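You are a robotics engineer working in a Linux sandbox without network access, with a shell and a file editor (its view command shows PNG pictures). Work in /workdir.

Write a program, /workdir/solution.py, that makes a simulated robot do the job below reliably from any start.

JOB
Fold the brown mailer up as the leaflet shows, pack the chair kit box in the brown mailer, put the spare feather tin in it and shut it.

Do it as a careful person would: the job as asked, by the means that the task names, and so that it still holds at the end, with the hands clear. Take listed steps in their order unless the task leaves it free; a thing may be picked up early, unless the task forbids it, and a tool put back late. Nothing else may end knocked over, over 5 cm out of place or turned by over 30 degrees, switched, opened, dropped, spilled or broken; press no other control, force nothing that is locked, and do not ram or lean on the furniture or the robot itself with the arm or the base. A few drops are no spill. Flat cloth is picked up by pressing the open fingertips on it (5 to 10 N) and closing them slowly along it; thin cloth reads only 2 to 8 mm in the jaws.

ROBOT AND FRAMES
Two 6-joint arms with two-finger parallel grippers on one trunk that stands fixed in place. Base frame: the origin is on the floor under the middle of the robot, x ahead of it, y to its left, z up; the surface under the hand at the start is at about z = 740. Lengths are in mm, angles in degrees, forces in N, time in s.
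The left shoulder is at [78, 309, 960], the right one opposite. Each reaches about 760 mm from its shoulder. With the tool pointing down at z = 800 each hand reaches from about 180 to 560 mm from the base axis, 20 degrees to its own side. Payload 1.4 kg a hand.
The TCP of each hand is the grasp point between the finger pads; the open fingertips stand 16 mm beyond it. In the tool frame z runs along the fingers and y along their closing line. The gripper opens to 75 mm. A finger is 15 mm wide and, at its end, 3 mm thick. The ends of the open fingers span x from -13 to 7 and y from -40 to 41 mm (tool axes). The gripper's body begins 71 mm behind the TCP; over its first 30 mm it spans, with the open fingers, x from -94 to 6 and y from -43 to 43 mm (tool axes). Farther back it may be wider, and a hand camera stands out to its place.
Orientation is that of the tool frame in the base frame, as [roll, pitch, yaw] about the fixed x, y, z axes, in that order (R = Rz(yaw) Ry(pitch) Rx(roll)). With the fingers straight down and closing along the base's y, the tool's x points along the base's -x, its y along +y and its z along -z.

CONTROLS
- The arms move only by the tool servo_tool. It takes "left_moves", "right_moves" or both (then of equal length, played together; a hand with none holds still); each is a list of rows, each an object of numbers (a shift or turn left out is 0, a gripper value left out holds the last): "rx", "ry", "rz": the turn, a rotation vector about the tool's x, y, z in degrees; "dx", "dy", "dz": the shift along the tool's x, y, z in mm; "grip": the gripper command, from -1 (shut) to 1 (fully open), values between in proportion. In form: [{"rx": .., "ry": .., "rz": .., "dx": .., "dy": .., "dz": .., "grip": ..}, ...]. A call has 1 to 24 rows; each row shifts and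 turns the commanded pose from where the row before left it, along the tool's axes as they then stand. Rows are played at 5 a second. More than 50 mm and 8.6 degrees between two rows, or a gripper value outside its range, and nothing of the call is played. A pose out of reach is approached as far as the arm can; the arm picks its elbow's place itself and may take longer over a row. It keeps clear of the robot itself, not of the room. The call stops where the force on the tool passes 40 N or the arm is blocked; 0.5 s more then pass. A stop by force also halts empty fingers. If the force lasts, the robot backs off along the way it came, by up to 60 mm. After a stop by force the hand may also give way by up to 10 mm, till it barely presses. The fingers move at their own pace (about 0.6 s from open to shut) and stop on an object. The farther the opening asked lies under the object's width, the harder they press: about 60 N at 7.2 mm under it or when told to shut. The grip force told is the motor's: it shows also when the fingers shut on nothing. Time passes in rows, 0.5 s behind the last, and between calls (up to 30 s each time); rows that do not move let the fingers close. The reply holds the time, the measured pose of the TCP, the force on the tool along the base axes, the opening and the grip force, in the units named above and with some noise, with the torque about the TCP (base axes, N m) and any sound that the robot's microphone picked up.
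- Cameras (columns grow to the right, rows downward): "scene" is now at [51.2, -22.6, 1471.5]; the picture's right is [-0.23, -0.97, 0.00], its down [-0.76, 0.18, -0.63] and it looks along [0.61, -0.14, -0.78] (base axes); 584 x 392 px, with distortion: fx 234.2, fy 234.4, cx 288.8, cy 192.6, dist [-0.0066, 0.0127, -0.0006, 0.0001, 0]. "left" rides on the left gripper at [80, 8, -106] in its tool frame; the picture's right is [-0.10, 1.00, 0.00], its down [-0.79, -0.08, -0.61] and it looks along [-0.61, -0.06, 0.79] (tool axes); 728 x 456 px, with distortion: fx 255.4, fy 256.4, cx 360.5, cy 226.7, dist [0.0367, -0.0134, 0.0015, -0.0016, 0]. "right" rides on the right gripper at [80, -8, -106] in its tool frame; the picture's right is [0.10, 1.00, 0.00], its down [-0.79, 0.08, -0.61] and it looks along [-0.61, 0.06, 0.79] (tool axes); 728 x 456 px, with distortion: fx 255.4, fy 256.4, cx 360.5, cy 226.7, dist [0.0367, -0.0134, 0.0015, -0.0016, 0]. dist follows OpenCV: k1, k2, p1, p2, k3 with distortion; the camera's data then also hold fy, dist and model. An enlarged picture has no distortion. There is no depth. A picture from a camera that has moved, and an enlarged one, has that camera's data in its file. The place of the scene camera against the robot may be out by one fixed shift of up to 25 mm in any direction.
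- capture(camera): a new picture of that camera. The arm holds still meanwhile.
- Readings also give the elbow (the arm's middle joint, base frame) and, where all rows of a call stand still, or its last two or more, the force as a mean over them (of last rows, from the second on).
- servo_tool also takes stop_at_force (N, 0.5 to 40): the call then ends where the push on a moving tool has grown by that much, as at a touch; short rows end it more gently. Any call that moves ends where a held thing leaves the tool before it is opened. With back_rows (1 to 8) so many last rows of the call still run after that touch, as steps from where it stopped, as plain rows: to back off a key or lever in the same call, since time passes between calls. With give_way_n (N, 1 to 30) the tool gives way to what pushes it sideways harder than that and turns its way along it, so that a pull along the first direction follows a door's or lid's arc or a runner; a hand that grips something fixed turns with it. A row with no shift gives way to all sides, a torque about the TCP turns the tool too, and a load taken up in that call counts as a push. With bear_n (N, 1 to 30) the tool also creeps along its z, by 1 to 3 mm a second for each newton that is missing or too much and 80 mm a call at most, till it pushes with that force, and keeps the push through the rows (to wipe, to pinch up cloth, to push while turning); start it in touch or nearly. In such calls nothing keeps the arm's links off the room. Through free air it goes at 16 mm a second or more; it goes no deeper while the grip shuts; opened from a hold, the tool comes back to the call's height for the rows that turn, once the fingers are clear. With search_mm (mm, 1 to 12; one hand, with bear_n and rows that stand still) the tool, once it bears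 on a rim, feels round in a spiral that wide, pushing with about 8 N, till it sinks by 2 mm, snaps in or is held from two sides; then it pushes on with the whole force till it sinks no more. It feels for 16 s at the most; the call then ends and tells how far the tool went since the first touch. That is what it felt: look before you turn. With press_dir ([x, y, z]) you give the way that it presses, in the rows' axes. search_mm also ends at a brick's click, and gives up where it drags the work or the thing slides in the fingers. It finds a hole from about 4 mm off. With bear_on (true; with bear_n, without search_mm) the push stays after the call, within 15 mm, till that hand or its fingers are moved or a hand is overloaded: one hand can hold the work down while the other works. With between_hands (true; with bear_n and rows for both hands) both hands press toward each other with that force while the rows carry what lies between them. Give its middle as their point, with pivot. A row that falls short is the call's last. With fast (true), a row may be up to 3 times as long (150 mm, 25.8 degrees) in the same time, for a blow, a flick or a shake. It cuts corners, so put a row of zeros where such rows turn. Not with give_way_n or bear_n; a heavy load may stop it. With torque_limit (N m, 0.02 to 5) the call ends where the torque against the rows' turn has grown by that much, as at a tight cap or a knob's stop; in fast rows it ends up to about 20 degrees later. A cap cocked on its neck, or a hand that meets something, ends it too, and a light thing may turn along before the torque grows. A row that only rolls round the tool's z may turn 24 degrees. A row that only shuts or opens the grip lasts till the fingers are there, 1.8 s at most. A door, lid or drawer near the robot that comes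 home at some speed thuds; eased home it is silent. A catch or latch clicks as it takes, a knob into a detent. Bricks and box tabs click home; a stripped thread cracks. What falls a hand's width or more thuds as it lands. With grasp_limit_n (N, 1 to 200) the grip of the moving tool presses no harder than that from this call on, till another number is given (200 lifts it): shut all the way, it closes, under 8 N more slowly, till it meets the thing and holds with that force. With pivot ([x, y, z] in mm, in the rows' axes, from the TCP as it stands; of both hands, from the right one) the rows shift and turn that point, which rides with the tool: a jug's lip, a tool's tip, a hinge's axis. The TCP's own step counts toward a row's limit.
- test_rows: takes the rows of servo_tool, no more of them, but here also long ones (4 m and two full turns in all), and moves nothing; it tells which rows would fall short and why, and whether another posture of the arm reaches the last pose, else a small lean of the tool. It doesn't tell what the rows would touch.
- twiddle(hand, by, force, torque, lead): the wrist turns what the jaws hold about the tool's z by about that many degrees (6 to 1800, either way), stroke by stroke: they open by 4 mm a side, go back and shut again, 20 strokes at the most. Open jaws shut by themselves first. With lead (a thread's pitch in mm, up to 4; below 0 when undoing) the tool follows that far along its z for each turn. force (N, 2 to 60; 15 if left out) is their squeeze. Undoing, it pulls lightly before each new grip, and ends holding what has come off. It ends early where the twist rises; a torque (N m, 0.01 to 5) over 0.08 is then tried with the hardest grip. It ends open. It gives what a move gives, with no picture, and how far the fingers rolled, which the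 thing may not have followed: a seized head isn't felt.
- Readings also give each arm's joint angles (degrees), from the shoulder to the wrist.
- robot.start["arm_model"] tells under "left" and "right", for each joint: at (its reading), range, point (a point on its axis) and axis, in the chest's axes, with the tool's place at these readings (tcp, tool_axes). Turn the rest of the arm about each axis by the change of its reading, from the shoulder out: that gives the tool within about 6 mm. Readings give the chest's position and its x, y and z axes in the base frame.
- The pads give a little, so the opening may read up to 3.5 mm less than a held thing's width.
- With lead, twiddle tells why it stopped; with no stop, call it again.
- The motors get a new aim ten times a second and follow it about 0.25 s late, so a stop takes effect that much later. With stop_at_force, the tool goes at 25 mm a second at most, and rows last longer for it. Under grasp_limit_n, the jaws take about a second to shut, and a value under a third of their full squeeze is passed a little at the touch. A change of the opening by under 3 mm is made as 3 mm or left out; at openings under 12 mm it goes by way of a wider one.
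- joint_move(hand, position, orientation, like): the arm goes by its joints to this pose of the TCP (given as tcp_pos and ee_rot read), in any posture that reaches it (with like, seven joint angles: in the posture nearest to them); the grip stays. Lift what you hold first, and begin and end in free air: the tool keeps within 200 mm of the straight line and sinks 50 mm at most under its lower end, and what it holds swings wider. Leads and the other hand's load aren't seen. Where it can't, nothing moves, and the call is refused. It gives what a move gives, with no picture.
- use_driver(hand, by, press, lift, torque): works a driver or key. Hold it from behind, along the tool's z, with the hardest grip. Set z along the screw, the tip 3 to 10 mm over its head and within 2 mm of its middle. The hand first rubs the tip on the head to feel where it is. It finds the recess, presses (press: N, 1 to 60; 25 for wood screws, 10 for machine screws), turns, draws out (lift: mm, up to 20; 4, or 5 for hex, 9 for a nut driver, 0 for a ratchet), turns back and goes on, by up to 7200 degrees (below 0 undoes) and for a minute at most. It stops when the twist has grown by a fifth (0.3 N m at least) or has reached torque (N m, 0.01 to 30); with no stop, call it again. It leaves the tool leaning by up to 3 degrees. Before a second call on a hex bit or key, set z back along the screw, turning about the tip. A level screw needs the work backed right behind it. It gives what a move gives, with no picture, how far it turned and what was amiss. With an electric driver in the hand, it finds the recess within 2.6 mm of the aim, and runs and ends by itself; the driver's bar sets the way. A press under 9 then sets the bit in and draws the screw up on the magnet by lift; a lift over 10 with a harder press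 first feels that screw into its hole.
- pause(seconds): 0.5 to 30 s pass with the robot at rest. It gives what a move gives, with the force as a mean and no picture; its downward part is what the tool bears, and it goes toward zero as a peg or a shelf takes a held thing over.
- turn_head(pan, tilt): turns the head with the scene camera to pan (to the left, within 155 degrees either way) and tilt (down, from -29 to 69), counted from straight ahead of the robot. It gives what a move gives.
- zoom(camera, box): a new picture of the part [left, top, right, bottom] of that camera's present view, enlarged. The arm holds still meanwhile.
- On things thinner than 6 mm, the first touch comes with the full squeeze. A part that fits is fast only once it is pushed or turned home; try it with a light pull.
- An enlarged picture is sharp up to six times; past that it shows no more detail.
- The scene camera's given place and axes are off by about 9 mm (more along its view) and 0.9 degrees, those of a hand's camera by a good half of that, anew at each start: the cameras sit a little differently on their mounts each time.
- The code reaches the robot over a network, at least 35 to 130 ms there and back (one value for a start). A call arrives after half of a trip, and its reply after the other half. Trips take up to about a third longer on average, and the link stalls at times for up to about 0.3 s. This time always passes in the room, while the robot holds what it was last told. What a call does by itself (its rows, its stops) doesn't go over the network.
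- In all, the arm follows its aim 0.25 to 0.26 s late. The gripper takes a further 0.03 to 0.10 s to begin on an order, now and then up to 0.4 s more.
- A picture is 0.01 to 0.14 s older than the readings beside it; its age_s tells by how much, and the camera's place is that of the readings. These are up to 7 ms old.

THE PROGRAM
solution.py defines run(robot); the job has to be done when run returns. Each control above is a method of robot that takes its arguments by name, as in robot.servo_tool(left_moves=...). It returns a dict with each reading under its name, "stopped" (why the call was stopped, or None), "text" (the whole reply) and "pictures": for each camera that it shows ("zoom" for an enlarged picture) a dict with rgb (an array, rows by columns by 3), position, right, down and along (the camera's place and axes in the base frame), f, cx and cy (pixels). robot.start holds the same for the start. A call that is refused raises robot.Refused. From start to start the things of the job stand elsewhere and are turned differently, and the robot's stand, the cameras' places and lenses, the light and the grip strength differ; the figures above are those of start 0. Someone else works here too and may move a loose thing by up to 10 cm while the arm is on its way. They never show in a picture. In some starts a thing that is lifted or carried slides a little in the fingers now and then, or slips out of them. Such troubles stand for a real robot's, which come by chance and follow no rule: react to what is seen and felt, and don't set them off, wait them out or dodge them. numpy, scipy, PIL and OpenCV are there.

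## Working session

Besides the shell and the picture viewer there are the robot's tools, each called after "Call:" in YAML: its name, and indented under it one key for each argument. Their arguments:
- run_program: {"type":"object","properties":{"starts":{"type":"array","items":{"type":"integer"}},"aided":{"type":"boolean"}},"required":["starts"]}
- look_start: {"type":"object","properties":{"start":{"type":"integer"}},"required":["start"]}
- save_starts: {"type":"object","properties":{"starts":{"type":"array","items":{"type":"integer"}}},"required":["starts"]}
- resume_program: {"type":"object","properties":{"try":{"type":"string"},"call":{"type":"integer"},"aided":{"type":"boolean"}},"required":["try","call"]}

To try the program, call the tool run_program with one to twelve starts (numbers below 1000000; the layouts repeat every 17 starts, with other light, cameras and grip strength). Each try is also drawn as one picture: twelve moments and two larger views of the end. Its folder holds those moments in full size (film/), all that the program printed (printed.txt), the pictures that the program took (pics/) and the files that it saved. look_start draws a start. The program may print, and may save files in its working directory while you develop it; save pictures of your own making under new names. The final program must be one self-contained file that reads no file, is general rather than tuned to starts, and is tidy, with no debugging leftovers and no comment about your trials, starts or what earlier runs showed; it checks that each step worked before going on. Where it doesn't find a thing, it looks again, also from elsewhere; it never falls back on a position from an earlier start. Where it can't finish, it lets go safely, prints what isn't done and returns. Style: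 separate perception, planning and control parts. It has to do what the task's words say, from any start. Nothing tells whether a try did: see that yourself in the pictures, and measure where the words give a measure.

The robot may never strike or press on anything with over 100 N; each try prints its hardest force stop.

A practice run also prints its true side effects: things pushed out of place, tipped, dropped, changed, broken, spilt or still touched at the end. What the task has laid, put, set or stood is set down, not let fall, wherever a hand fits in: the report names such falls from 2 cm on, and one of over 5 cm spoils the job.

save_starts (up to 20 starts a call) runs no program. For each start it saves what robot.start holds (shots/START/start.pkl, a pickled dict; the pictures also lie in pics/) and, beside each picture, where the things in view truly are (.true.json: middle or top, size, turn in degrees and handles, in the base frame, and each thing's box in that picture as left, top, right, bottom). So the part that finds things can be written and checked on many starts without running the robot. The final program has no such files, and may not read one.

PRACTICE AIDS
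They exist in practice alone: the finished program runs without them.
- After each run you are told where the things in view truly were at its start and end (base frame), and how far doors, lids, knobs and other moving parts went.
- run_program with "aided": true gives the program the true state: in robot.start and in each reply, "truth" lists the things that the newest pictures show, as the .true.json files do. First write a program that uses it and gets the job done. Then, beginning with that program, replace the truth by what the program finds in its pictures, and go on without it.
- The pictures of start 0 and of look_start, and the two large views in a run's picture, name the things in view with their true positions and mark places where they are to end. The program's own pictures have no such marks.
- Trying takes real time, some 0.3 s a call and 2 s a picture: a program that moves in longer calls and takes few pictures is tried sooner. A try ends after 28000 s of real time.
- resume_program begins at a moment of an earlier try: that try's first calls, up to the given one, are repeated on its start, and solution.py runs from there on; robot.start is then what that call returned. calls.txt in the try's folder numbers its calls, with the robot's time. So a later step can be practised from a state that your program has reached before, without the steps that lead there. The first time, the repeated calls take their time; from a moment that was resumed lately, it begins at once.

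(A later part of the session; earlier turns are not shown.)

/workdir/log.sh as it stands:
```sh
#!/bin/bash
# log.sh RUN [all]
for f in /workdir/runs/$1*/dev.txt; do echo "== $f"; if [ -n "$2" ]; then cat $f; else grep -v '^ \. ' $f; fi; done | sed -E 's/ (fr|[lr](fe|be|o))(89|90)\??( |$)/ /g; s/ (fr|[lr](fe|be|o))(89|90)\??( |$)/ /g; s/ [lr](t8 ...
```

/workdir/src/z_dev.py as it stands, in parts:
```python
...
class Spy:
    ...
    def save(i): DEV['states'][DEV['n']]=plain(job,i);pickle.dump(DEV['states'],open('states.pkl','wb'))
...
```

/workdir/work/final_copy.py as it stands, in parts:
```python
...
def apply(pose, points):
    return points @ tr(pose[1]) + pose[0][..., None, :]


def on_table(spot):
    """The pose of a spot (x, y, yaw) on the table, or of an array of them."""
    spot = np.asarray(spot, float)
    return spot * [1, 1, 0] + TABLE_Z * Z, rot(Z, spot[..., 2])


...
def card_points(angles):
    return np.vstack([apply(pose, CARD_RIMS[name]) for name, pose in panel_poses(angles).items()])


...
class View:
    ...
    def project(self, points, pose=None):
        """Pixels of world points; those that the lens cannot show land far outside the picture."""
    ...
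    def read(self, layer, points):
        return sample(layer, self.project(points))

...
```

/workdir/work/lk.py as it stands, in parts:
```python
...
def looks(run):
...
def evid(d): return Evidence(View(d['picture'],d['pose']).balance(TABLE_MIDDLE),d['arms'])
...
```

```bash
cd /workdir; ./log.sh 103_start17 | cut -c1-160; ./log.sh 103_start20 | tail -14 | cut -c1-200; ./log.sh 103_start28 | tail -14| cut -c1-200
```

```text
== /workdir/runs/103_start17/dev.txt
 good 8 kit [519 187 -18] 0.93 e[7 3 0]
 good 8 tin [355 90 0] 0.84 e[8 1.5 0 ]
survey [418.1 -189.4 -9.8] leaflet [624 234 3] table [315 -600] {'kit': array([519., 187., -18]), 'tin': array([355 , 89.5, 0 ])}
STEP 0 calibrate the left hand call 8 t=7.2 real 11 
 9 calibrate l 14 tip [-34 227 139] lead [1 2 -1] 0.3 F [-11 -1 1] w 74.9
 11 calibrate l 6 tip [-135 168 177] lead [1 -0 2] 0.2 F [6 -3 1] w 74.9
 13 calibrate l 5 tip [-156 87 152] lead [-1 0 3] 0.2 F [6 -1 -1] w 74.9
 15 calibrate l 6 tip [-30 -34 113] lead [2 -2 -2] 0.1 F [-3 3 0] w 74.9
 17 calibrate l 4 tip [-53 8 110] lead [1 -1 -1] 0.4 F [-9 10 -2] w 74.9
 19 calibrate l 14 tip [-160 147 119] lead [1 -1 2] 0.6 F [-2 6 -1] w 74.9
 21 calibrate l 3 tip [-114 65 115] lead [-1 2 -1] 0.7 F [-5 11 0] w 74.9
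 23 calibrate l 7 tip [56 254 179] lead [2 1 3] 0.3 F [10 -6 2] w 74.9
 25 calibrate l 3 tip [-20 282 148] lead [1 4 1] 0.4 F [8 -2 1] w 74.9
 27 calibrate l 7 tip [10 150 134] lead [1 1 -2] 0.2 F [0 1 1] w 74.9
 29 calibrate l 3 tip [-87 151 152] lead [0 3 2] 0.3 F [1 -2 0] w 74.9
 31 calibrate l 6 tip [-8 12 168] lead [2 0 -2] 0.4 F [-4 13 0] w 74.9
 34 park l 29 tip [-322 664 241] lead [0 -1 0] 0.2 F [2 4 2] w 74.9
 look 35 0.68:256 [419 -189 -10] e[0.8 0 0 ] 
 cal left 12 misfit [1 0.8 1.3 0.8 1.1 1 0.6 1.3 0.7 0.9 0.5 0.4] offsets [-0.1 0.4 -0.2 0.5 1.2 -1 ] base [11.3 -1.1 2.7 0.3 -1.1 -0.1]
STEP 1 calibrate the right hand call 35 t=41.5 real 42 
 36 calibrate r 10 tip [-91 -5 155] lead [0 0 0] 0.3 F [3 -1 -0] w 74.9
 38 calibrate r 3 tip [9 1 149] lead [2 -1 0] 0.3 F [-7 2 1] w 74.9
 sighting 39 the blank is not in view
 40 calibrate r 11 tip [-164 67 139] lead [-1 -1 0] 0.1 F [4 4 0] w 74.9
 42 calibrate r 5 tip [23 160 122] lead [0 2 -0] 0.2 F [-7 -5 -2] w 74.9
 44 calibrate r 5 tip [-76 108 116] lead [1 0 2] 0.5 F [2 3 -1] w 74.9
 46 calibrate r 2 tip [-77 107 176] lead [1 1 2] 0.2 F [-1 1 -4] w 74.9
 48 calibrate r 27 tip [-160 -10 199] lead [1 0 0] 0.4 F [1 -5 2] w 74.9
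 50 calibrate r 4 tip [-33 6 182] lead [2 2 -2] 0.4 F [-5 -6 -1] w 74.9
 52 calibrate r 5 tip [-127 -124 153] lead [0 -0 -3] 0.2 F [-1 2 2] w 74.9
 sighting 53 the blank is not in view
 54 calibrate r 7 tip [67 -40 121] lead [1 0 1] 0.3 F [-7 -2 -1] w 74.9
 56 calibrate r 10 tip [33 3 174] lead [-0 -0 1] 0.2 F [1 -2 -1] w 74.9
 58 calibrate r 10 tip [-97 -249 137] lead [-2 -0 0] 0.5 F [3 -1 0] w 74.9
 60 calibrate r 17 tip [30 172 172] lead [-1 -0 -0] 0.4 F [-2 -9 1] w 74.9
 62 calibrate r 14 tip [24 -167 97] lead [-3 -2 1] 0.4 F [4 -1 -4] w 74.9
 64 calibrate r 12 tip [46 31 166] lead [-1 -0 -0] 0.5 F [-1 -1 2] w 74.9
 67 park r 26 tip [-144 -360 238] lead [-2 0 3] 0.4 F [4 -3 2] w 74.9
 look 68 0.67:252 [419 -189 -10] e[0.8 0 0 ] 
 cal right 12 misfit [0.7 1.8 1 0.9 0.9 1 1 0.8 1 0.8 0.8 0.8] offsets [0.4 -0.2 0.1 -2.2 1.6 2.9] base [3.8 2.3 2.7 -0.1 -0.5 0.5]
STEP 2 fold the front wall up call 68 t=88.1 real 82 
 69 approach r 10 tip [-81 -60 42] lead [-4 0 1] 0.5 F [3 -1 -1] w 70.1
 look 70 0.65:189 [419 -189 -10] e[0.8 0 0 ] 
 71 crack_front_wall r 13 tip [-87 -62 -1] lead [-50 -21 -25] 11.2 F [-3 -3 24] w 69.8
 >> 72 stopped in row 2 (right hand): the force on the tool passed its limit at 40 N (the readings are from after the stop); the commanded pose is now the measu
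 72 crack_front_wall r 6 tip [-80 -59 5] lead [-0 0 0] 0.0 F [-0 -1 1] w 67.0
TROUBLE 72 the right hand was stopped: stopped in row 2 (right hand): the force on the tool passed its limit at 40 N (the readings are from after the stop); the
 recover 72
 73 back_off r 10 tip [-88 -70 73] lead [6 -2 5] 1.8 F [0 1 -3] w 74.9
 look 74 0.67:202 [425 -188 -10] e[-0.2 -0.6 -0.3] fr-47(0)
 75 park r 9 tip [-139 -365 247] lead [2 -2 -3] 1.8 F [1 1 -2] w 74.9
 look 76 0.69:259 [425 -188 -10] e[-0.2 -0.6 -0.3] fr2?
 good 77 kit [519 187 -18] 0.92 e[-1.8 -0.9 -0.2]
 good 77 tin [355 90 0] 0.84 e[-1.1 -1.9 0 ]
STEP 2 fold the front wall up call 77 t=101.8 real 95 
 78 approach r 10 tip [-88 -37 39] lead [2 2 4] 1.6 F [1 -1 1] w 70.1
 look 79 0.68:180 [425 -188 -10] e[-0.2 -0.6 -0.3] fr2
 80 crack_front_wall r 13 tip [-97 -41 -1] lead [-43 -23 -28] 10.3 F [-2 -5 28] w 69.6
 81 crack_front_wall r 6 tip [-92 -40 -1] lead [-47 -23 -28] 10.8 F [-3 -3 27] w 61.2
 82 crack_front_wall r 2 tip [-92 -40 -1] lead [-48 -24 -28] 10.9 F [-2 -3 27] w 60.7
 83 crack_front_wall r 7 tip [-82 -39 15] lead [-16 -16 -36] 6.1 F [0 -3 24] w 60.7
 85 crack_front_wall r 2 tip [-87 -39 17] lead [-12 -16 -37] 6.2 F [1 -2 25] w 69.1
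 86 crack_front_wall r 4 tip [-91 -37 6] lead [5 2 5] 1.5 F [4 0 -3] w 69.8
 87 crack_front_wall r 10 tip [-98 -41 -1] lead [-42 -23 -28] 10.2 F [-3 -5 32] w 69.4
 88 crack_front_wall r 6 tip [-94 -40 -2] lead [-46 -24 -27] 10.8 F [-4 -5 30] w 60.0
 89 crack_front_wall r 2 tip [-94 -40 -2] lead [-46 -24 -28] 10.9 F [-4 -5 30] w 59.5
 90 crack_front_wall r 12 tip [-79 -38 21] lead [-3 -12 -45] 5.3 F [1 -3 24] w 59.5
 92 crack_front_wall r 2 tip [-83 -38 23] lead [1 -12 -47] 6.0 F [3 -2 24] w 68.6
 93 crack_front_wall r 5 tip [-91 -37 6] lead [6 2 5] 1.6 F [4 -0 -1] w 69.6
 94 crack_front_wall r 2 tip [-91 -38 67] lead [6 3 5] 1.7 F [2 1 -4] w 69.6
 look 95 0.64:183/0.65:183 [424 -187 -10] e[0 -1 0.7] fr13
STEP 2 fold the front wall up call 95 t=143.0 real 129 
 96 approach r 1 tip [-88 -38 69] lead [5 3 5] 1.5 F [-1 -0 0] w 74.9
 look 97 0.64:184 [424 -187 -10] e[0 -1 0.7] fr13
 99 roll_front_wall r 26 tip [-75 -38 21] lead [-1 -11 -40] 5.1 F [3 -2 20] w 60.0
 101 roll_front_wall r 16 tip [-87 -36 84] lead [4 1 5] 1.5 F [5 -1 -1] w 74.9
 look 102 0.63:179/0.63:179 [423 -187 -10] e[0.2 -0.2 0.4] fr22
STEP 2 fold the front wall up call 102 t=161.0 real 144 
 103 approach r 1 tip [-84 -61 71] lead [4 1 3] 1.5 F [1 1 2] w 74.9
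 look 104 0.64:185 [423 -187 -10] e[0.2 -0.2 0.4] fr22
 106 roll_front_wall r 25 tip [-73 -62 21] lead [3 -11 -39] 5.4 F [-0 -2 20] w 57.6
 108 roll_front_wall r 16 tip [-84 -61 84] lead [4 1 5] 1.5 F [2 0 -1] w 74.9
 look 109 0.61:177/0.61:176 [423 -186 -11] e[-0.8 0.6 0 ] fr28
STEP 2 fold the front wall up call 109 t=178.5 real 159 
 110 approach r 1 tip [-83 -62 71] lead [5 2 3] 1.4 F [0 -0 1] w 74.9
 look 111 0.63:175 [423 -186 -11] e[-0.8 0.6 0 ] fr28
 113 roll_front_wall r 25 tip [-66 -63 19] lead [-0 -10 -39] 4.6 F [1 -1 18] w 53.5
 115 roll_front_wall r 17 tip [-80 -61 84] lead [3 1 5] 1.6 F [3 -0 0] w 74.9
 look 116 0.63:175/0.63:175 [423 -186 -11] e[-0.6 -0.4 0 ] fr39
STEP 2 fold the front wall up call 116 t=195.5 real 172 
 117 approach r 1 tip [-74 -60 71] lead [4 0 3] 1.4 F [-1 -0 0] w 74.9
 look 118 0.63:171 [423 -186 -11] e[-0.6 -0.4 0 ] fr39
 120 roll_front_wall r 36 tip [-47 -62 5] lead [14 -11 -45] 7.4 F [-0 -2 18] w 4.3
 123 roll_front_wall r 30 tip [-74 -62 85] lead [4 2 4] 1.7 F [2 -0 -2] w 74.6
 look 124 0.63:189/0.65:192 [422 -185 -11] e[-0.4 0.4 -0.3] fr71
STEP 3 fold the back wall up call 124 t=217.9 real 194 
 set_aside 124 tin
 125 park r 9 tip [-126 -368 248] lead [-2 -4 -5] 1.6 F [0 0 -1] w 74.6
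 look 126 0.64:259 [422 -185 -11] e[-0.4 0.4 -0.3] fr69(72)
 good 127 kit [519 187 -18] 0.93 e[-1.8 -0.9 -0.2]
 good 127 tin [355 90 0] 0.83 e[-1.1 -1.9 0 ]
 128 pick_up l 13 tip [-114 257 81] lead [-4 -0 -5] 0.5 F [2 -0 3] w 74.9
 good 129 tin [356 92 0] 0.88 e[-0.1 0.1 0 ]
 130 pick_up l 5 tip [-116 258 8] lead [-2 1 -2] 0.3 F [-1 1 3] w 74.9
 131 pick_up l 6 tip [-116 258 7] lead [-1 1 -1] 0.3 F [-0 0 -0] w 44.2
 132 transfer l 17 tip [-147 424 22] lead [-1 1 -0] 0.4 F [0 0 1] w 44.2
 133 transfer l 4 tip [-146 424 7] lead [-2 0 -3] 0.4 F [-1 0 3] w 44.2
 134 transfer l 3 tip [-147 424 5] lead [-1 0 -1] 0.2 F [-1 1 1] w 55.2
 135 transfer l 5 tip [-149 424 101] lead [0 1 3] 0.5 F [-0 -0 -1] w 55.2
 136 park l 8 tip [-335 650 243] lead [-2 1 3] 0.6 F [2 3 0] w 55.2
 look 137 0.66:265 [422 -185 -11] e[-0.4 0.4 -0.3] fr71
 good 138 kit [519 187 -18] 0.93 e[-1.8 -0.9 -0.2]
 good 138 tin [356 256 0] 0.88 e[-3 -2.9 0 ]
 take 138 ('left', 'front', 45, 20, 0)
 MOVED 139 spare feather tin [347 88 749] [4 168 0]
 139 approach l 23 tip [-61 45 91] lead [0 -0 -4] 0.0 F [-10 8 -1] w 58.1
 look 140 0.58:140 [422 -186 -11] e[-0.4 -0.4 0 ] fr71
 141 take l 19 tip [-50 42 36] lead [-1 3 -4] 0.5 F [-2 2 0] w 2.4
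 142 take l 8 tip [-50 43 34] lead [-1 2 -2] 0.3 F [-2 2 0] w 2.4
 143 take l 6 tip [-51 44 31] lead [-14 15 -30] 4.6 F [2 -3 8] w 2.4
 look 144 0.63:142 [423 -187 -12] e[-0.6 -0.8 0.1] 
 carry 144 [350 -141 0]
 145 carry l 11 tip [-139 64 31] lead [-15 15 -22] 4.1 F [-3 5 8] w 2.4
 look 146 0.54:132 [354 -139 0] e[-0.5 -0.7 0.1] 
 147 approach r 12 tip [198 -165 38] lead [5 3 8] 1.8 F [-5 5 3] w 16.6
 148 approach r 1 tip [202 -162 42] lead [1 0 4] 0.7 F [2 -3 -1] w 0.0
 149 lever_under_lid l 8 tip [-66 57 96] lead [-1 -4 4] 1.2 F [2 -3 -0] w 2.4
 150 lever_under_lid r 11 tip [258 -49 18] lead [-0 -1 -2] 0.3 F [-3 1 3] w 0.0
 151 lever_under_lid l 4 tip [-56 41 39] lead [-4 4 -4] 1.2 F [-4 8 2] w 2.4
 152 let_go l 19 tip [-66 44 83] lead [-1 -0 4] 0.6 F [-1 4 -1] w 57.4
 look 153 0.45:88 [360 -133 5] e[0.5 -1.6 0.6] fr68(72) ba9(2)
 154 press_on l 2 tip [-69 42 144] lead [-1 1 3] 0.2 F [-1 4 -2] w 51.4
 155 press_on l 3 tip [-10 20 51] lead [-2 0 -2] 0.2 F [-4 6 0] w 51.4
 156 press_on l 14 tip [-12 20 2] lead [-35 70 -75] 15.0 F [0 1 22] w 51.1
 157 lever_under_lid r 22 tip [83 -54 168] lead [-13 6 0] 2.9 F [8 -4 -1] w 0.0
 159 lever_under_lid r 12 tip [242 -48 75] lead [-1 0 -4] 0.3 F [6 -2 -1] w 0.0
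 160 lift_off l 11 tip [-12 20 85] lead [0 -0 4] 0.3 F [1 -1 -1] w 51.4
 look 161 0.33:95/0.32:72 [362 -131 6] e[0.1 -1.4 0.1] fr70 ba39
 162 press_on l 12 tip [-0 158 46] lead [0 0 2] 0.3 F [4 -3 -2] w 0.0
 163 press_on l 12 tip [-1 157 1] lead [-36 54 -53] 13.4 F [1 1 23] w 0.0
 165 fold_back_wall r 31 tip [24 -52 59] lead [-8 -3 -9] 2.1 F [5 -2 0] w 0.0
 166 fold_back_wall r 10 tip [4 -53 39] lead [-30 -11 -48] 8.8 F [2 -7 21] w 0.0
 168 fold_back_wall r 23 tip [103 -125 193] lead [0 -2 -0] 0.4 F [-7 6 0] w 0.0
 169 lift_off l 10 tip [-1 157 87] lead [1 1 1] 0.8 F [-1 0 -2] w 0.0
 170 park l 15 tip [-76 661 245] lead [3 1 1] 0.7 F [-1 -3 -2] w 0.0
 171 park r 11 tip [-179 -376 245] lead [-1 -1 -1] 0.1 F [1 1 -1] w 0.0
 look 172 0.55:214/0.50:204/0.05:23 [362 -130 6] e[0.1 -0.6 0.1] fr70? ba90? li7? tu-2(0) lfe-2? lbe-32? lw3? rbe-31 rw3
STEP 4 fold the right front ear in call 172 t=341.6 real 326 
 take 172 ('left', 'front', 62, 26, 0)
 173 approach l 18 tip [-59 92 152] lead [-2 2 -3] 0.3 F [0 -0 1] w 59.3
 174 approach l 2 tip [-59 61 91] lead [-3 1 -4] 0.4 F [0 2 2] w 59.3
 look 175 0.45:98 [362 -130 6] e[0.1 -0.6 0.1] fr70(57) ba90(93) li7(0) tu-2(0) lfe-2 lbe-32 lw3 rbe-31? rw3
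 176 take l 19 tip [-44 49 45] lead [-7 13 -13] 3.1 F [-1 -0 3] w 2.6
 177 take l 8 tip [-45 49 45] lead [-6 13 -13] 2.9 F [0 0 2] w 2.6
 178 take l 5 tip [-46 49 43] lead [-14 32 -35] 7.4 F [-2 6 11] w 2.6
 look 179 0.54:147 [373 -141 6] e[-0.3 -1.2 0.6] ba83(86) li6(0) tu-2(0) lfe-2 lbe-32 lw3 rbe-31? rw3?
 180 approach r 9 tip [-77 -150 53] lead [1 1 -1] 0.3 F [-2 3 3] w 0.0
 181 fold_ear r 17 tip [-30 -72 20] lead [-10 5 0] 2.0 F [-1 -1 1] w 0.0
 183 fold_ear r 11 tip [-33 -159 79] lead [-0 -2 0] 0.8 F [-0 0 -0] w 0.0
 look 184 0.54:146/0.53:139 [373 -140 6] e[-0.5 -0.4 0.2] ba83(86) li6? tu-2? lfe-2 lbe-32 lw3? rbe-31 rw3
STEP 5 fold the right back ear in call 184 t=377.4 real 367 
 take 184 ('left', 'front', 62, 26, 0)
 185 park r 9 tip [-191 -366 241] lead [1 -1 3] 0.6 F [0 1 -2] w 0.0
 carry 185 [367 -131 -5]
 186 carry l 10 tip [-47 79 43] lead [-15 31 -33] 7.2 F [2 0 13] w 2.6
 look 187 0.50:133 [368 -132 -5] e[-1.1 -1.2 0.8] ba83(86) li6(0) tu-2(0) lfe-2 lbe-32 lw3 rbe-32? rw3?
 188 approach r 10 tip [94 -129 42] lead [-0 1 -1] 0.6 F [-3 0 -0] w 0.0
 189 fold_ear r 23 tip [35 -71 24] lead [2 -2 -0] 1.0 F [-0 -3 -3] w 0.0
 191 fold_ear r 13 tip [19 -171 61] lead [1 -3 1] 0.9 F [0 1 -0] w 0.0
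 look 192 0.47:132/0.45:124 [368 -132 -5] e[-1.1 -0.2 0.8] ba77 li5? tu-2? lfe-2 lbe-32 lw3? rw3
STEP 6 lock the right wall call 192 t=403.1 real 413 
 take 192 ('left', 'front', 62, 26, 0)
 193 park r 11 tip [-106 -404 243] lead [-2 -1 1] 0.5 F [-2 4 -4] w 0.0
 carry 193 [372 -136 2]
 194 carry l 8 tip [-64 49 43] lead [-15 29 -34] 6.8 F [-4 6 12] w 2.6
 look 195 0.57:171 [363 -137 1] e[-0.9 -0.2 0.6] ba77 li5(0) tu-2(0) lfe-2 lbe-32 lw3 rw3?
 196 approach r 10 tip [88 -106 66] lead [2 -0 -2] 0.2 F [7 -3 -1] w 0.0
 197 set_back_wall_upright r 11 tip [57 -87 48] lead [-13 -1 3] 3.0 F [11 -2 -2] w 0.0
 199 set_back_wall_upright r 9 tip [93 -116 80] lead [1 -2 -0] 0.4 F [11 -2 -1] w 0.0
 look 200 0.54:138 [362 -138 1] e[-0.7 -1 0.4] ba90(93) li6(0) tu-2? lfe-2 lbe-32 lw3 rw3
 201 approach r 6 tip [-10 -260 20] lead [2 -2 4] 0.3 F [2 -3 -3] w 0.0
 202 fold_side l 7 tip [-53 74 49] lead [-2 3 1] 0.3 F [0 -2 -1] w 2.6
 203 fold_side r 7 tip [-10 -222 7] lead [2 1 2] 0.4 F [1 -2 -2] w 0.0
 204 fold_side l 10 tip [-50 64 44] lead [-16 27 -35] 6.6 F [2 -1 11] w 2.6
 look 205 0.53:138 [369 -132 1] e[0.1 -0.8 -0 ] ba88(91) li6(0) tu-2? lfe-2 lbe-32 lw3 ro7(5) rt0(3) ri0(3) rw3?
 207 fold_side r 39 tip [-9 -92 42] lead [-5 1 -5] 1.0 F [-2 -2 6] w 25.2
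 >> 208 stopped in row 15 (right hand): the held thing left the tool; the commanded pose is now the measured one
 209 fold_side l 5 tip [-56 59 43] lead [-16 28 -34] 6.9 F [0 -1 13] w 2.6
 210 fold_side r 15 tip [3 -101 17] lead [-1 1 -2] 0.6 F [-1 -1 2] w 9.1
 211 fold_side r 3 tip [3 -102 17] lead [-1 1 -2] 0.4 F [-0 0 2] w 8.6
 >> 212 heard: click
 212 fold_side r 12 tip [6 -107 14] lead [-3 -4 -1] 2.4 F [-1 -2 7] w 25.7
 213 fold_side r 10 tip [-44 -99 86] lead [0 1 0] 0.6 F [1 -1 -2] w 40.1
 214 park r 9 tip [-153 -390 241] lead [0 0 3] 0.4 F [-3 4 -4] w 40.1
 look 215 0.49:113/0.09:21/0.03:9 [371 -131 2] e[0.3 0.6 -0.4] ba89 li5(0) tu-2? lfe-2 lbe-32 lw3 rt83 rw3?
STEP 7 fold the left front ear in call 215 t=456.6 real 512 
 take 215 ('right', 'side', -6, 34, 0)
 216 let_go l 20 tip [-74 71 82] lead [1 -3 5] 0.7 F [0 1 -1] w 59.3
 217 park l 2 tip [-74 69 142] lead [0 -2 5] 0.7 F [0 -1 -1] w 59.3
 218 park l 19 tip [-133 655 245] lead [-1 -0 0] 0.3 F [1 -1 -3] w 59.3
 look 219 0.53:207 [367 -131 3] e[-0.3 -0.4 0.1] ba89? li3? lfe-4? lbe-32? rw3
 good 220 kit [519 187 -18] 0.93 e[-1.8 -0.9 -0.2]
 good 220 tin [356 256 0] 0.88 e[-3 -2.9 0 ]
 221 approach r 9 tip [-41 -99 85] lead [-1 -1 1] 0.8 F [4 1 -0] w 40.1
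 look 222 0.53:163 [367 -131 3] e[-0.3 -0.4 0.1] ba89 li3(0) lfe-4(-0) lbe-32? rw3
 223 take r 16 tip [-7 -101 30] lead [1 1 2] 0.6 F [0 1 -0] w 8.9
 224 take r 8 tip [-7 -101 31] lead [1 1 1] 0.3 F [1 0 -0] w 8.9
 225 take r 4 tip [-8 -101 30] lead [-19 -3 -14] 4.2 F [2 0 8] w 8.9
 look 226 0.52:151 [366 -131 3] e[-0.9 -0.4 0.1] ba89 li3(0) lfe-4(-0) lbe-32 rw3
 227 approach l 19 tip [-85 132 61] lead [0 0 1] 0.4 F [-1 0 0] w 0.0
 228 fold_ear l 23 tip [-29 75 36] lead [-7 -4 3] 1.7 F [-2 2 3] w 0.0
 230 fold_ear l 12 tip [-21 174 74] lead [0 -1 2] 0.8 F [3 -3 -4] w 0.0
 look 231 0.46:119/0.47:121 [368 -132 3] e[-0.3 -0.2 -0.4] ba89? li3? lfe-2(85) lbe-32? rw3
STEP 7 fold the left front ear in call 231 t=502.1 real 560 
 232 approach l 2 tip [-28 175 132] lead [2 -2 4] 0.9 F [0 -1 -2] w 0.0
 233 approach l 10 tip [-86 135 122] lead [1 -2 1] 0.2 F [0 5 -1] w 0.0
 234 approach l 2 tip [-86 132 63] lead [1 1 -0] 0.2 F [0 0 1] w 0.0
 235 fold_ear l 23 tip [-30 75 37] lead [-6 -3 2] 1.5 F [-5 2 2] w 0.0
 237 fold_ear l 12 tip [-21 174 74] lead [-0 -1 2] 0.8 F [2 -2 -2] w 0.0
 look 238 0.49:126/0.47:120 [368 -132 3] e[-0.3 -0.2 -0.2] ba89? li3? lfe88 lbe-32? rw3
STEP 8 fold the left back ear in call 238 t=522.0 real 582 
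 239 approach l 2 tip [-22 233 113] lead [0 -2 2] 0.6 F [3 -1 -0] w 0.0
 240 approach l 18 tip [92 140 103] lead [-1 -3 0] 0.5 F [-10 2 0] w 0.0
 241 approach l 2 tip [95 139 43] lead [-2 -2 0] 0.6 F [-5 2 1] w 0.0
 242 fold_ear l 21 tip [31 76 29] lead [6 -4 7] 1.9 F [-0 1 3] w 0.0
 244 fold_ear l 11 tip [18 178 59] lead [-0 -1 3] 0.8 F [2 -1 -2] w 0.0
 look 245 0.50:140/0.43:118 [369 -133 2] e[-0.7 -1 -0.1] ba89? li3? lfe88 lbe85 rw3
STEP 9 lock the left wall call 245 t=542.5 real 605 
 take 245 ('right', 'side', -6, 34, 0)
 246 park l 15 tip [-131 657 249] lead [2 -1 -4] 0.6 F [1 0 -3] w 0.0
 carry 246 [377 -136 2]
 247 carry r 5 tip [-0 -102 30] lead [-19 -4 -14] 4.3 F [-2 -0 12] w 8.9
 look 248 0.55:163 [374 -133 3] e[-0.9 -0.4 -0 ] ba89 li3(0) lfe87 lbe85 rw3
 249 approach l 13 tip [-7 263 85] lead [-2 -2 -1] 0.7 F [0 1 3] w 0.0
 250 approach l 2 tip [-7 264 26] lead [-1 -2 -2] 0.6 F [-1 0 4] w 0.0
 251 fold_side r 5 tip [-9 -104 37] lead [4 0 4] 0.9 F [-1 -0 -2] w 8.9
 252 fold_side l 7 tip [-8 224 10] lead [-0 -3 -1] 0.3 F [1 1 0] w 0.0
 253 fold_side r 7 tip [-7 -102 30] lead [-19 -3 -14] 4.4 F [-2 0 8] w 8.9
 look 254 0.53:152 [375 -135 3] e[0.9 -1.6 -0 ] ba89 li3(0) lfe87? lbe85? lo6 lt0(3) li0(3) rw3
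 256 fold_side l 38 tip [-9 91 48] lead [-5 -0 -10] 1.3 F [-3 7 2] w 22.3
 >> 257 stopped in row 15 (left hand): the held thing left the tool; the commanded pose is now the measured one
 258 fold_side r 3 tip [-7 -102 30] lead [-20 -0 -14] 4.3 F [-3 -1 9] w 8.9
 259 fold_side l 15 tip [7 97 21] lead [-5 4 -6] 1.4 F [1 -3 2] w 9.1
 260 fold_side l 3 tip [7 97 20] lead [-5 3 -5] 1.4 F [0 -1 2] w 8.6
 >> 261 heard: click
 261 fold_side l 11 tip [7 100 26] lead [-4 11 -13] 4.1 F [2 -3 5] w 21.4
 262 fold_side l 10 tip [-43 100 85] lead [-1 -2 2] 0.6 F [1 -2 -1] w 39.8
 263 park l 2 tip [-44 99 145] lead [-1 -2 1] 0.8 F [-1 3 -1] w 39.8
 264 park l 18 tip [-121 662 243] lead [-1 -0 2] 0.7 F [-1 -3 -2] w 39.8
 look 265 0.42:111/0.02:6/0.04:11 [378 -137 3] e[0.5 -0.8 0.3] ba90 li3(0) lt81? li101(96) lw3? rw3
STEP 10 crease the tuck flap call 265 t=589.6 real 669 
 266 approach l 19 tip [44 88 239] lead [1 0 -1] 0.6 F [-9 5 -4] w 39.8
 267 fold_tuck l 3 tip [45 51 193] lead [1 -1 -1] 0.5 F [-2 2 1] w 39.8
 268 fold_tuck l 5 tip [45 50 190] lead [1 -0 2] 0.5 F [0 -0 0] w 2.4
 269 fold_tuck l 18 tip [117 47 134] lead [-2 3 -13] 2.0 F [-2 1 5] w 2.4
 271 fold_tuck l 6 tip [93 49 168] lead [-2 1 -2] 0.9 F [-1 1 -1] w 2.4
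 272 fold_tuck l 3 tip [92 49 166] lead [-1 1 0] 0.5 F [1 -1 1] w 45.1
 273 fold_tuck l 3 tip [54 94 204] lead [-2 1 0] 0.4 F [4 -5 -1] w 45.1
 look 274 0.46:107 [382 -138 1] e[0.3 -0.4 0.8] ba90 li-23 tu72 lw3 rw3
STEP 11 pack the kit call 274 t=613.8 real 704 
 take 274 ('right', 'side', -6, 34, 0)
 275 park l 21 tip [-153 660 245] lead [-1 -1 0] 0.6 F [2 1 -0] w 45.1
 carry 275 [351 -100 29]
 276 carry r 14 tip [3 -49 31] lead [-16 -5 -17] 3.9 F [-3 -1 10] w 8.9
 look 277 0.54:158 [341 -97 30] e[-0.6 -0.3 0.3] ba89 li-23 tu73
 take 277 ('right', 'side', -6, 34, 0)
 carry 277 [351 -100 29]
 278 carry r 5 tip [-1 -106 30] lead [-19 2 -16] 4.3 F [0 0 7] w 8.9
 look 279 0.53:157 [351 -98 29] e[-0.8 -1.1 0.1] ba90 li-24 tu74
 280 let_go r 17 tip [-41 -101 85] lead [0 -2 1] 0.5 F [6 -1 -1] w 39.6
 281 park r 12 tip [-319 -313 245] lead [-0 2 -1] 0.5 F [1 -3 1] w 39.6
 look 282 0.56:207 [352 -98 30] e[-1 -1.1 0.4] ba90? li-24? tu74?
 good 283 kit [519 187 -18] 0.93 e[-1.8 -0.9 -0.2]
 good 283 tin [356 256 0] 0.88 e[-3 -2.9 0 ]
TROUBLE 283 no way was found to carry the kit ['transfer', 'transfer', 'pick_up', 'carry']
 recover 283
 look 284 0.56:205 [352 -98 30] e[-1 -1.1 0.4] ba90? li-24? tu74?
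 look 285 0.56:206 [352 -98 30] e[-1 -1.1 0.4] ba90? li-24? tu74?
 good 286 kit [519 187 -18] 0.93 e[-1.8 -0.9 -0.2]
 good 286 tin [356 256 0] 0.88 e[-3 -2.9 0 ]
STEP 11 pack the kit call 286 t=634.7 real 740 
TROUBLE 286 no way was found to carry the kit ['transfer', 'transfer', 'pick_up', 'carry']
 recover 286
 look 287 0.57:207 [352 -98 30] e[-1 -1.1 0.4] ba90? li-24? tu74?
 look 288 0.57:208 [352 -98 30] e[-1 -1.1 0.4] ba90? li-24? tu74?
 good 289 kit [519 187 -18] 0.93 e[-1.8 -0.9 -0.2]
 good 289 tin [356 256 0] 0.88 e[-3 -2.9 0 ]
STEP 11 pack the kit call 289 t=634.7 real 748 
TROUBLE 289 no way was found to carry the kit ['transfer', 'transfer', 'pick_up', 'carry']
GAVE UP trouble no way was found to carry the kit
END 289 634.7 real 748 [352 -98 30] e[-1 -1.1 0.4] ba90? li-24? tu74?
 look 84 0.56:117 [281 -167 4] e[0 0 -0] fr76(0)
 85 park l 22 tip [-2 688 243] lead [3 1 0] 0.0 F [2 3 -0] w 50.8
 look 86 0.57:209 [281 -167 4] e[0 0 -0] fr76(0)
 good 87 kit [280 304 -81] 0.92 e[1.1 -1.6 0.1]
 good 87 tin [292 141 0] 0.83 e[0.6 -1.3 -0 ]
STEP 3 fold the back wall up call 87 t=134.7 real 119 
 take 87 ('left', 'front', 45, 20, 0)
 88 approach l 22 tip [-60 45 84] lead [2 -0 3] 0.5 F [1 -5 -0] w 50.8
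 look 89 0.57:117 [281 -167 4] e[0 0 -0] fr76(0)
 >> 90 left hand out of reach, approached as far as the arm can: row 3 (row 3: the arm would meet the robot's body; short by 7.0 mm and 0.0 degrees)
 90 take l 17 tip [-60 44 66] lead [-0 0 -0] 0.0 F [-1 1 2] w 50.8
TROUBLE 90 the left hand fell short ['prepare', 'g', 'take', 'move', 'move', 'play', 'play']
GAVE UP trouble the left hand fell short
END 90 142.8 real 124 [281 -167 4] e[0 0 -0] fr76(0)
 look 82 0.48:187 [266 -292 4] e[0 0 -0] fr61(0)
 good 83 kit [352 232 -1] 0.91 e[-2.4 -1.3 0.3]
 good 83 tin [348 -8 0] 0.80 e[-1.8 -0.7 0 ]
STEP 3 fold the back wall up call 83 t=101.8 real 107 
TROUBLE 83 no way was found to move the mailer ['prepare', 'carries']
 recover 83
 look 84 0.49:189 [266 -292 4] e[0 0 -0] fr61(0)
 look 85 0.49:190 [266 -292 4] e[0 0 -0] fr61(0)
 good 86 kit [352 232 -1] 0.91 e[-2.4 -1.8 0.3]
 good 86 tin [348 -8 0] 0.80 e[-2.3 -0.7 0 ]
STEP 3 fold the back wall up call 86 t=101.8 real 114 
TROUBLE 86 no way was found to move the mailer ['prepare', 'carries']
GAVE UP trouble no way was found to move the mailer
END 86 101.8 real 117 [266 -292 4] e[0 0 -0] fr61(0)
```

```bash
cd /workdir; sed -i "s/grep -v '^ \\\\. ' \$f/grep -Ev '^ +[0-9]+ [a-z_<>]+ [lr] [0-9]+ tip|^ good .* 0\\\\.[6-9][0-9] e|^ cal ' \$f/" log.sh; cat log.sh | head -3; grep -E "crack|roll_front|>>|STEP 2" runs/103_start18/dev.txt | cut -c1-130 | head -48; tail -12 runs/103_start18/dev.txt | cut -c1-220
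```

```text
#!/bin/bash
# log.sh RUN [all]
for f in /workdir/runs/$1*/dev.txt; do echo "== $f"; if [ -n "$2" ]; then cat $f; else grep -Ev '^ +[0-9]+ [a-z_<>]+ [lr] [0-9]+ tip|^ good .* 0\.[6-9][0-9] e|^ cal ' $f; fi; done | sed -E 's/ (fr|[lr](fe|be|o))(89|90)\??( |$)/ /g; s/ (fr|[lr](fe|be|o))(89|90)\??( |$)/ /g; s/ [lr](t8[24]|i97)\??//g; s/ +/ /g' | cut -c1-180
STEP 2 fold the front wall up call 61 t=80.5 real 74 
  64 crack_front_wall r 11 tip [-86 -60 1] lead [-5 -24 -41] 4.6 F [-1 -0 20] w 69.9
  65 crack_front_wall r 6 tip [-86 -60 1] lead [-5 -24 -41] 4.7 F [0 2 20] w 63.2
  66 crack_front_wall r 2 tip [-86 -60 1] lead [-5 -24 -41] 4.7 F [-1 0 21] w 62.9
  67 crack_front_wall r 7 tip [-82 -60 14] lead [5 -22 -44] 3.8 F [-1 -2 21] w 62.3
  69 crack_front_wall r 2 tip [-85 -60 16] lead [8 -22 -46] 4.5 F [1 1 22] w 69.6
  70 crack_front_wall r 4 tip [-84 -63 8] lead [-1 3 1] 0.5 F [0 4 -3] w 70.2
  71 crack_front_wall r 8 tip [-86 -60 1] lead [-5 -24 -41] 4.7 F [0 1 21] w 70.2
 >> 72 stopped in row 5 (right hand): the force on the tool passed its limit at 40 N (the readings are from after the stop); the c
  72 crack_front_wall r 6 tip [-85 -60 5] lead [0 -0 0] 0.0 F [-0 3 1] w 60.9
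TROUBLE 72 the right hand was stopped: stopped in row 5 (right hand): the force on the tool passed its limit at 40 N (the readings
STEP 2 fold the front wall up call 78 t=112.2 real 100 
  81 crack_front_wall r 11 tip [-88 -59 1] lead [-3 -25 -41] 4.9 F [-2 -2 21] w 69.6
  82 crack_front_wall r 6 tip [-88 -59 1] lead [-3 -25 -41] 5.1 F [-1 1 21] w 62.1
  83 crack_front_wall r 2 tip [-88 -59 1] lead [-3 -25 -41] 5.1 F [-0 3 21] w 62.1
  84 crack_front_wall r 7 tip [-83 -59 14] lead [6 -22 -44] 3.8 F [-1 1 21] w 61.8
  86 crack_front_wall r 2 tip [-86 -59 16] lead [9 -22 -45] 4.3 F [1 2 21] w 69.3
  87 crack_front_wall r 4 tip [-87 -62 10] lead [1 2 0] 0.3 F [-0 4 -3] w 69.9
  88 crack_front_wall r 8 tip [-88 -58 1] lead [-3 -27 -41] 5.2 F [-1 1 22] w 69.9
  89 crack_front_wall r 6 tip [-87 -57 1] lead [-4 -27 -41] 5.1 F [-0 0 22] w 62.1
  90 crack_front_wall r 2 tip [-87 -57 1] lead [-4 -27 -41] 5.0 F [-1 0 22] w 61.8
  91 crack_front_wall r 12 tip [-80 -57 20] lead [10 -20 -49] 4.9 F [1 1 20] w 60.9
  93 crack_front_wall r 2 tip [-83 -58 23] lead [13 -19 -52] 5.7 F [1 0 20] w 69.0
  94 crack_front_wall r 5 tip [-86 -61 9] lead [1 1 0] 0.3 F [0 4 -3] w 69.9
  95 crack_front_wall r 2 tip [-87 -61 72] lead [1 1 -0] 0.3 F [1 -5 -1] w 69.9
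STEP 2 fold the front wall up call 96 t=154.0 real 135 
 >> 99 stopped in row 24 (right hand): the force on the tool passed its limit at 40 N (the readings are from after the stop); the 
  99 roll_front_wall r 24 tip [-76 -59 23] lead [-0 0 0] 0.0 F [0 1 1] w 56.5
TROUBLE 99 the right hand was stopped: stopped in row 24 (right hand): the force on the tool passed its limit at 40 N (the reading
STEP 2 fold the front wall up call 104 t=177.9 real 156 
  107 roll_front_wall r 24 tip [-68 -59 19] lead [9 -15 -43] 4.8 F [0 -1 19] w 55.7
  109 roll_front_wall r 17 tip [-78 -62 80] lead [-1 2 8] 0.9 F [0 -3 -0] w 75.1
STEP 2 fold the front wall up call 110 t=206.7 real 180 
  113 roll_front_wall r 24 tip [-59 -59 16] lead [5 -15 -42] 3.8 F [1 0 19] w 48.7
  115 roll_front_wall r 18 tip [-74 -61 81] lead [-1 1 7] 0.5 F [-0 6 -0] w 74.5
STEP 2 fold the front wall up call 116 t=224.6 real 197 
 >> 120 stopped in row 5 (right hand): the force on the tool passed its limit at 40 N (the readings are from after the stop); the 
  120 roll_front_wall r 29 tip [-43 -61 17] lead [-0 0 0] 0.0 F [1 1 1] w 16.5
TROUBLE 120 the right hand was stopped: stopped in row 5 (right hand): the force on the tool passed its limit at 40 N (the reading
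 >> 225 right hand out of reach, approached as far as the arm can: row 9 (row 9: joint 4 at its end (1 is at the shoulder); short 
 take 218 ('left', 'front', 62, 26, 0)
  219 park r 11 tip [-116 -406 248] lead [2 0 -2] 0.4 F [-1 0 -3] w 0.9
 carry 219 [372 -136 2]
  220 carry l 8 tip [-61 49 34] lead [-14 18 -26] 5.2 F [1 -0 10] w 2.3
 look 221 0.59:172 [365 -136 1] e[1 0.7 -0.4] fr90 ba77(80) li5(0) lfe-2 lbe-33 lw6(0) rfe88 rbe90 rw4?
  222 approach r 11 tip [89 -105 65] lead [1 -1 -1] 0.4 F [8 -3 -1] w 0.9
  223 set_back_wall_upright r 11 tip [54 -88 49] lead [-10 0 2] 3.3 F [5 -1 -1] w 0.9
 >> 225 right hand out of reach, approached as far as the arm can: row 9 (row 9: joint 4 at its end (1 is at the shoulder); short by 6.0 mm and 0.0 degrees)
  225 set_back_wall_upright r 9 tip [90 -113 77] lead [0 -0 0] 0.0 F [1 1 0] w 0.9
TROUBLE 225 the right hand fell short ['set_back_wall_upright', 'move', 'move', 'play', 'play']
GAVE UP trouble the right hand fell short
END 225 512.3 real 522 [365 -136 1] e[2 0.7 0.6] fr90 ba77(92) li5(-0) lfe-2 lbe-33 lw6(0) rfe88 rbe90 rw4(0)
```

```bash
cd /workdir; ./log.sh 103_start20 | head -14; ./log.sh 103_start28 | head -14; cat work/lk.py
```

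```text
== /workdir/runs/103_start20/dev.txt
survey [281.1 -166.5 3.9] leaflet [490 282 -3] table [165 -560] {'kit': array([280., 304., -81]), 'tin': array([291.5, 141 , 0 ])}
STEP 0 calibrate the left hand call 8 t=7.9 real 12 
 look 35 0.35:135 [281 -167 4] e[0 0 -0] 
STEP 1 calibrate the right hand call 35 t=45.7 real 44 
 look 61 0.36:136 [281 -167 4] e[0 0 -0] 
STEP 2 fold the front wall up call 61 t=83.5 real 78 
 look 65 0.22:62/0.09:24/0.22:63 [281 -167 4] e[0 0 -0] 
TROUBLE 65 the mailer does not look as expected ['place_blank', 'approach', 'look', 'look']
 recover 65
 look 67 0.42:116 [281 -167 4] e[0 0 -0] fr82(0)
 look 69 0.57:211 [281 -167 4] e[0 0 -0] fr76(0)
STEP 3 fold the back wall up call 70 t=96.3 real 92 
 take 70 ('left', 'front', 45, 20, 0)
== /workdir/runs/103_start28/dev.txt
survey [266.1 -292.3 3.7] leaflet [442 178 2] table [110 -685] {'kit': array([351., 232., -1]), 'tin': array([347.5, -8 , 0 ])}
STEP 0 calibrate the left hand call 8 t=8.1 real 13 
 sighting 23 the blank is not in view
 sighting 27 the outline does not fit the picture
 sighting 35 the blank is not in view
 look 42 0.34:131 [266 -292 4] e[0 0 -0] 
STEP 1 calibrate the right hand call 42 t=53.4 real 52 
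 sighting 46 the blank is not in view
 look 71 0.34:130 [266 -292 4] e[0 0 -0] 
STEP 2 fold the front wall up call 71 t=88.9 real 86 
 look 75 0.27:82/0.16:49/0.27:82 [266 -292 4] e[0 0 -0] 
TROUBLE 75 the mailer does not look as expected ['place_blank', 'approach', 'look', 'look']
 recover 75
exec(open('/workdir/work/load.py').read())
def looks(run):
    out=[]
    for f in sorted(glob.glob('/workdir/runs/%s*/looks.pkl'%run)):
        h=open(f,'rb')
        while True:
            try: d=pickle.load(h)
            except EOFError: break
            if d['picture'] is not None: out.append(dict(d,tracks=[],run=f.split('/')[-2]))
            out[-1]['tracks'].append((d['args'],d['got']))
    return out
def evid(d): return Evidence(View(d['picture'],d['pose']).balance(TABLE_MIDDLE),d['arms'])
def fmt(A,T={}): return ' '.join('%s%.0f'%(short(n)[:3],a)+('(%.0f)'%T[n] if n in T and abs(T[n]-a)>2.5 else '') for n,a in A.items() if abs(a)>2 or abs(T.get(n,0))>2)
def score(ev,spot,A):
    (s,),(w,)=ev.support(on_table(spot),ev.rim(spot,A),1.1);return '%.0f/%.0f=%.2f'%(s,w,s/(w+20))
```

```bash
cd /workdir/work; cat load.py; export OMP_NUM_THREADS=1; cat > t3.py <<'P'
exec(open('lk.py').read())
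L=looks('103_start20');M=looks('103_start28')
ims=[]
for d in (L[1],L[2],M[1],M[2]):
    ev=evid(d);im=np.array(d['picture']['rgb'],np.uint8).copy();v=ev.view
    a=d['tracks'][0][0];P=apply(on_table(a[0]),card_points({}))
    for p in v.project(P): cv2.circle(im,(int(p[0]),int(p[1])),2,(255,0,0),-1)
    im[ev.clear==0]//=2
    for x,z in ((162,856),(162,792)):
        px=v.project(np.linspace([x,-431,z],[x,431,z],30));cv2.polylines(im,[px.astype(np.int32)],False,(0,255,0) if z>800 else (0,0,255))
    ims.append(im)
from PIL import Image
Image.fromarray(np.vstack([np.hstack(ims[:2]),np.hstack(ims[2:])])).save('m1.png')
P
python t3.py
```

```text
import sys,pickle,glob,time,warnings,json
warnings.simplefilter('ignore')
for f in sorted(glob.glob('/workdir/src/[a-e]_*.py')): exec(compile(open(f).read(),f,'exec'))
np.set_printoptions(precision=1,suppress=True,linewidth=190)
def saveims(ims,cols=3,name='/workdir/work/m1.png'):
    h=max(i.shape[0] for i in ims);w=max(i.shape[1] for i in ims)
    ims=[np.pad(np.clip(np.nan_to_num(i),0,255).astype(np.uint8),((0,h-i.shape[0]),(0,w-i.shape[1]),(0,0))) for i in ims];ims+=[ims[0]*0]*(-len(ims)%cols)
    cv2.imwrite(name,np.vstack([np.hstack(ims[i:i+cols]) for i in range(0,len(ims),cols)])[...,::-1])
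def pname(n):
    w=n.replace('brown mailer','').split();s={'left':1,'right':-1}.get(w[0]);r=' '.join(w[1:] if s else w)
    r={'front wall':'front','back wall':'back','tuck flap':'tuck','outer wall':'outer','wall top':'top','inner wall':'inner','lid wing':'wing'}.get(r,r)
    return (r,s) if s else r
def tangles(truth): return {pname(t['name']):t['now'] for t in truth if 'now' in t}
def short(n): return n if isinstance(n,str) else 'rl'[n[1]>0]+''.join(w[0] for w in n[0].split())
def overlay(ev,spot,angles):
    im=ev.view.rgb*(.6+.4*ev.clear[...,None]);s=ev.rim(spot,angles);px=ev.view.project(apply(on_table(spot),s[0][0]))
    for p,w,r,b in zip(px,s[3][0],s[4][0],s[5][0]):
        if w>0 and r and ev.view.shows(p): im[int(round(p[1])),int(round(p[0]))]=(0,255,255) if b else (255,0,0)
    return im
```

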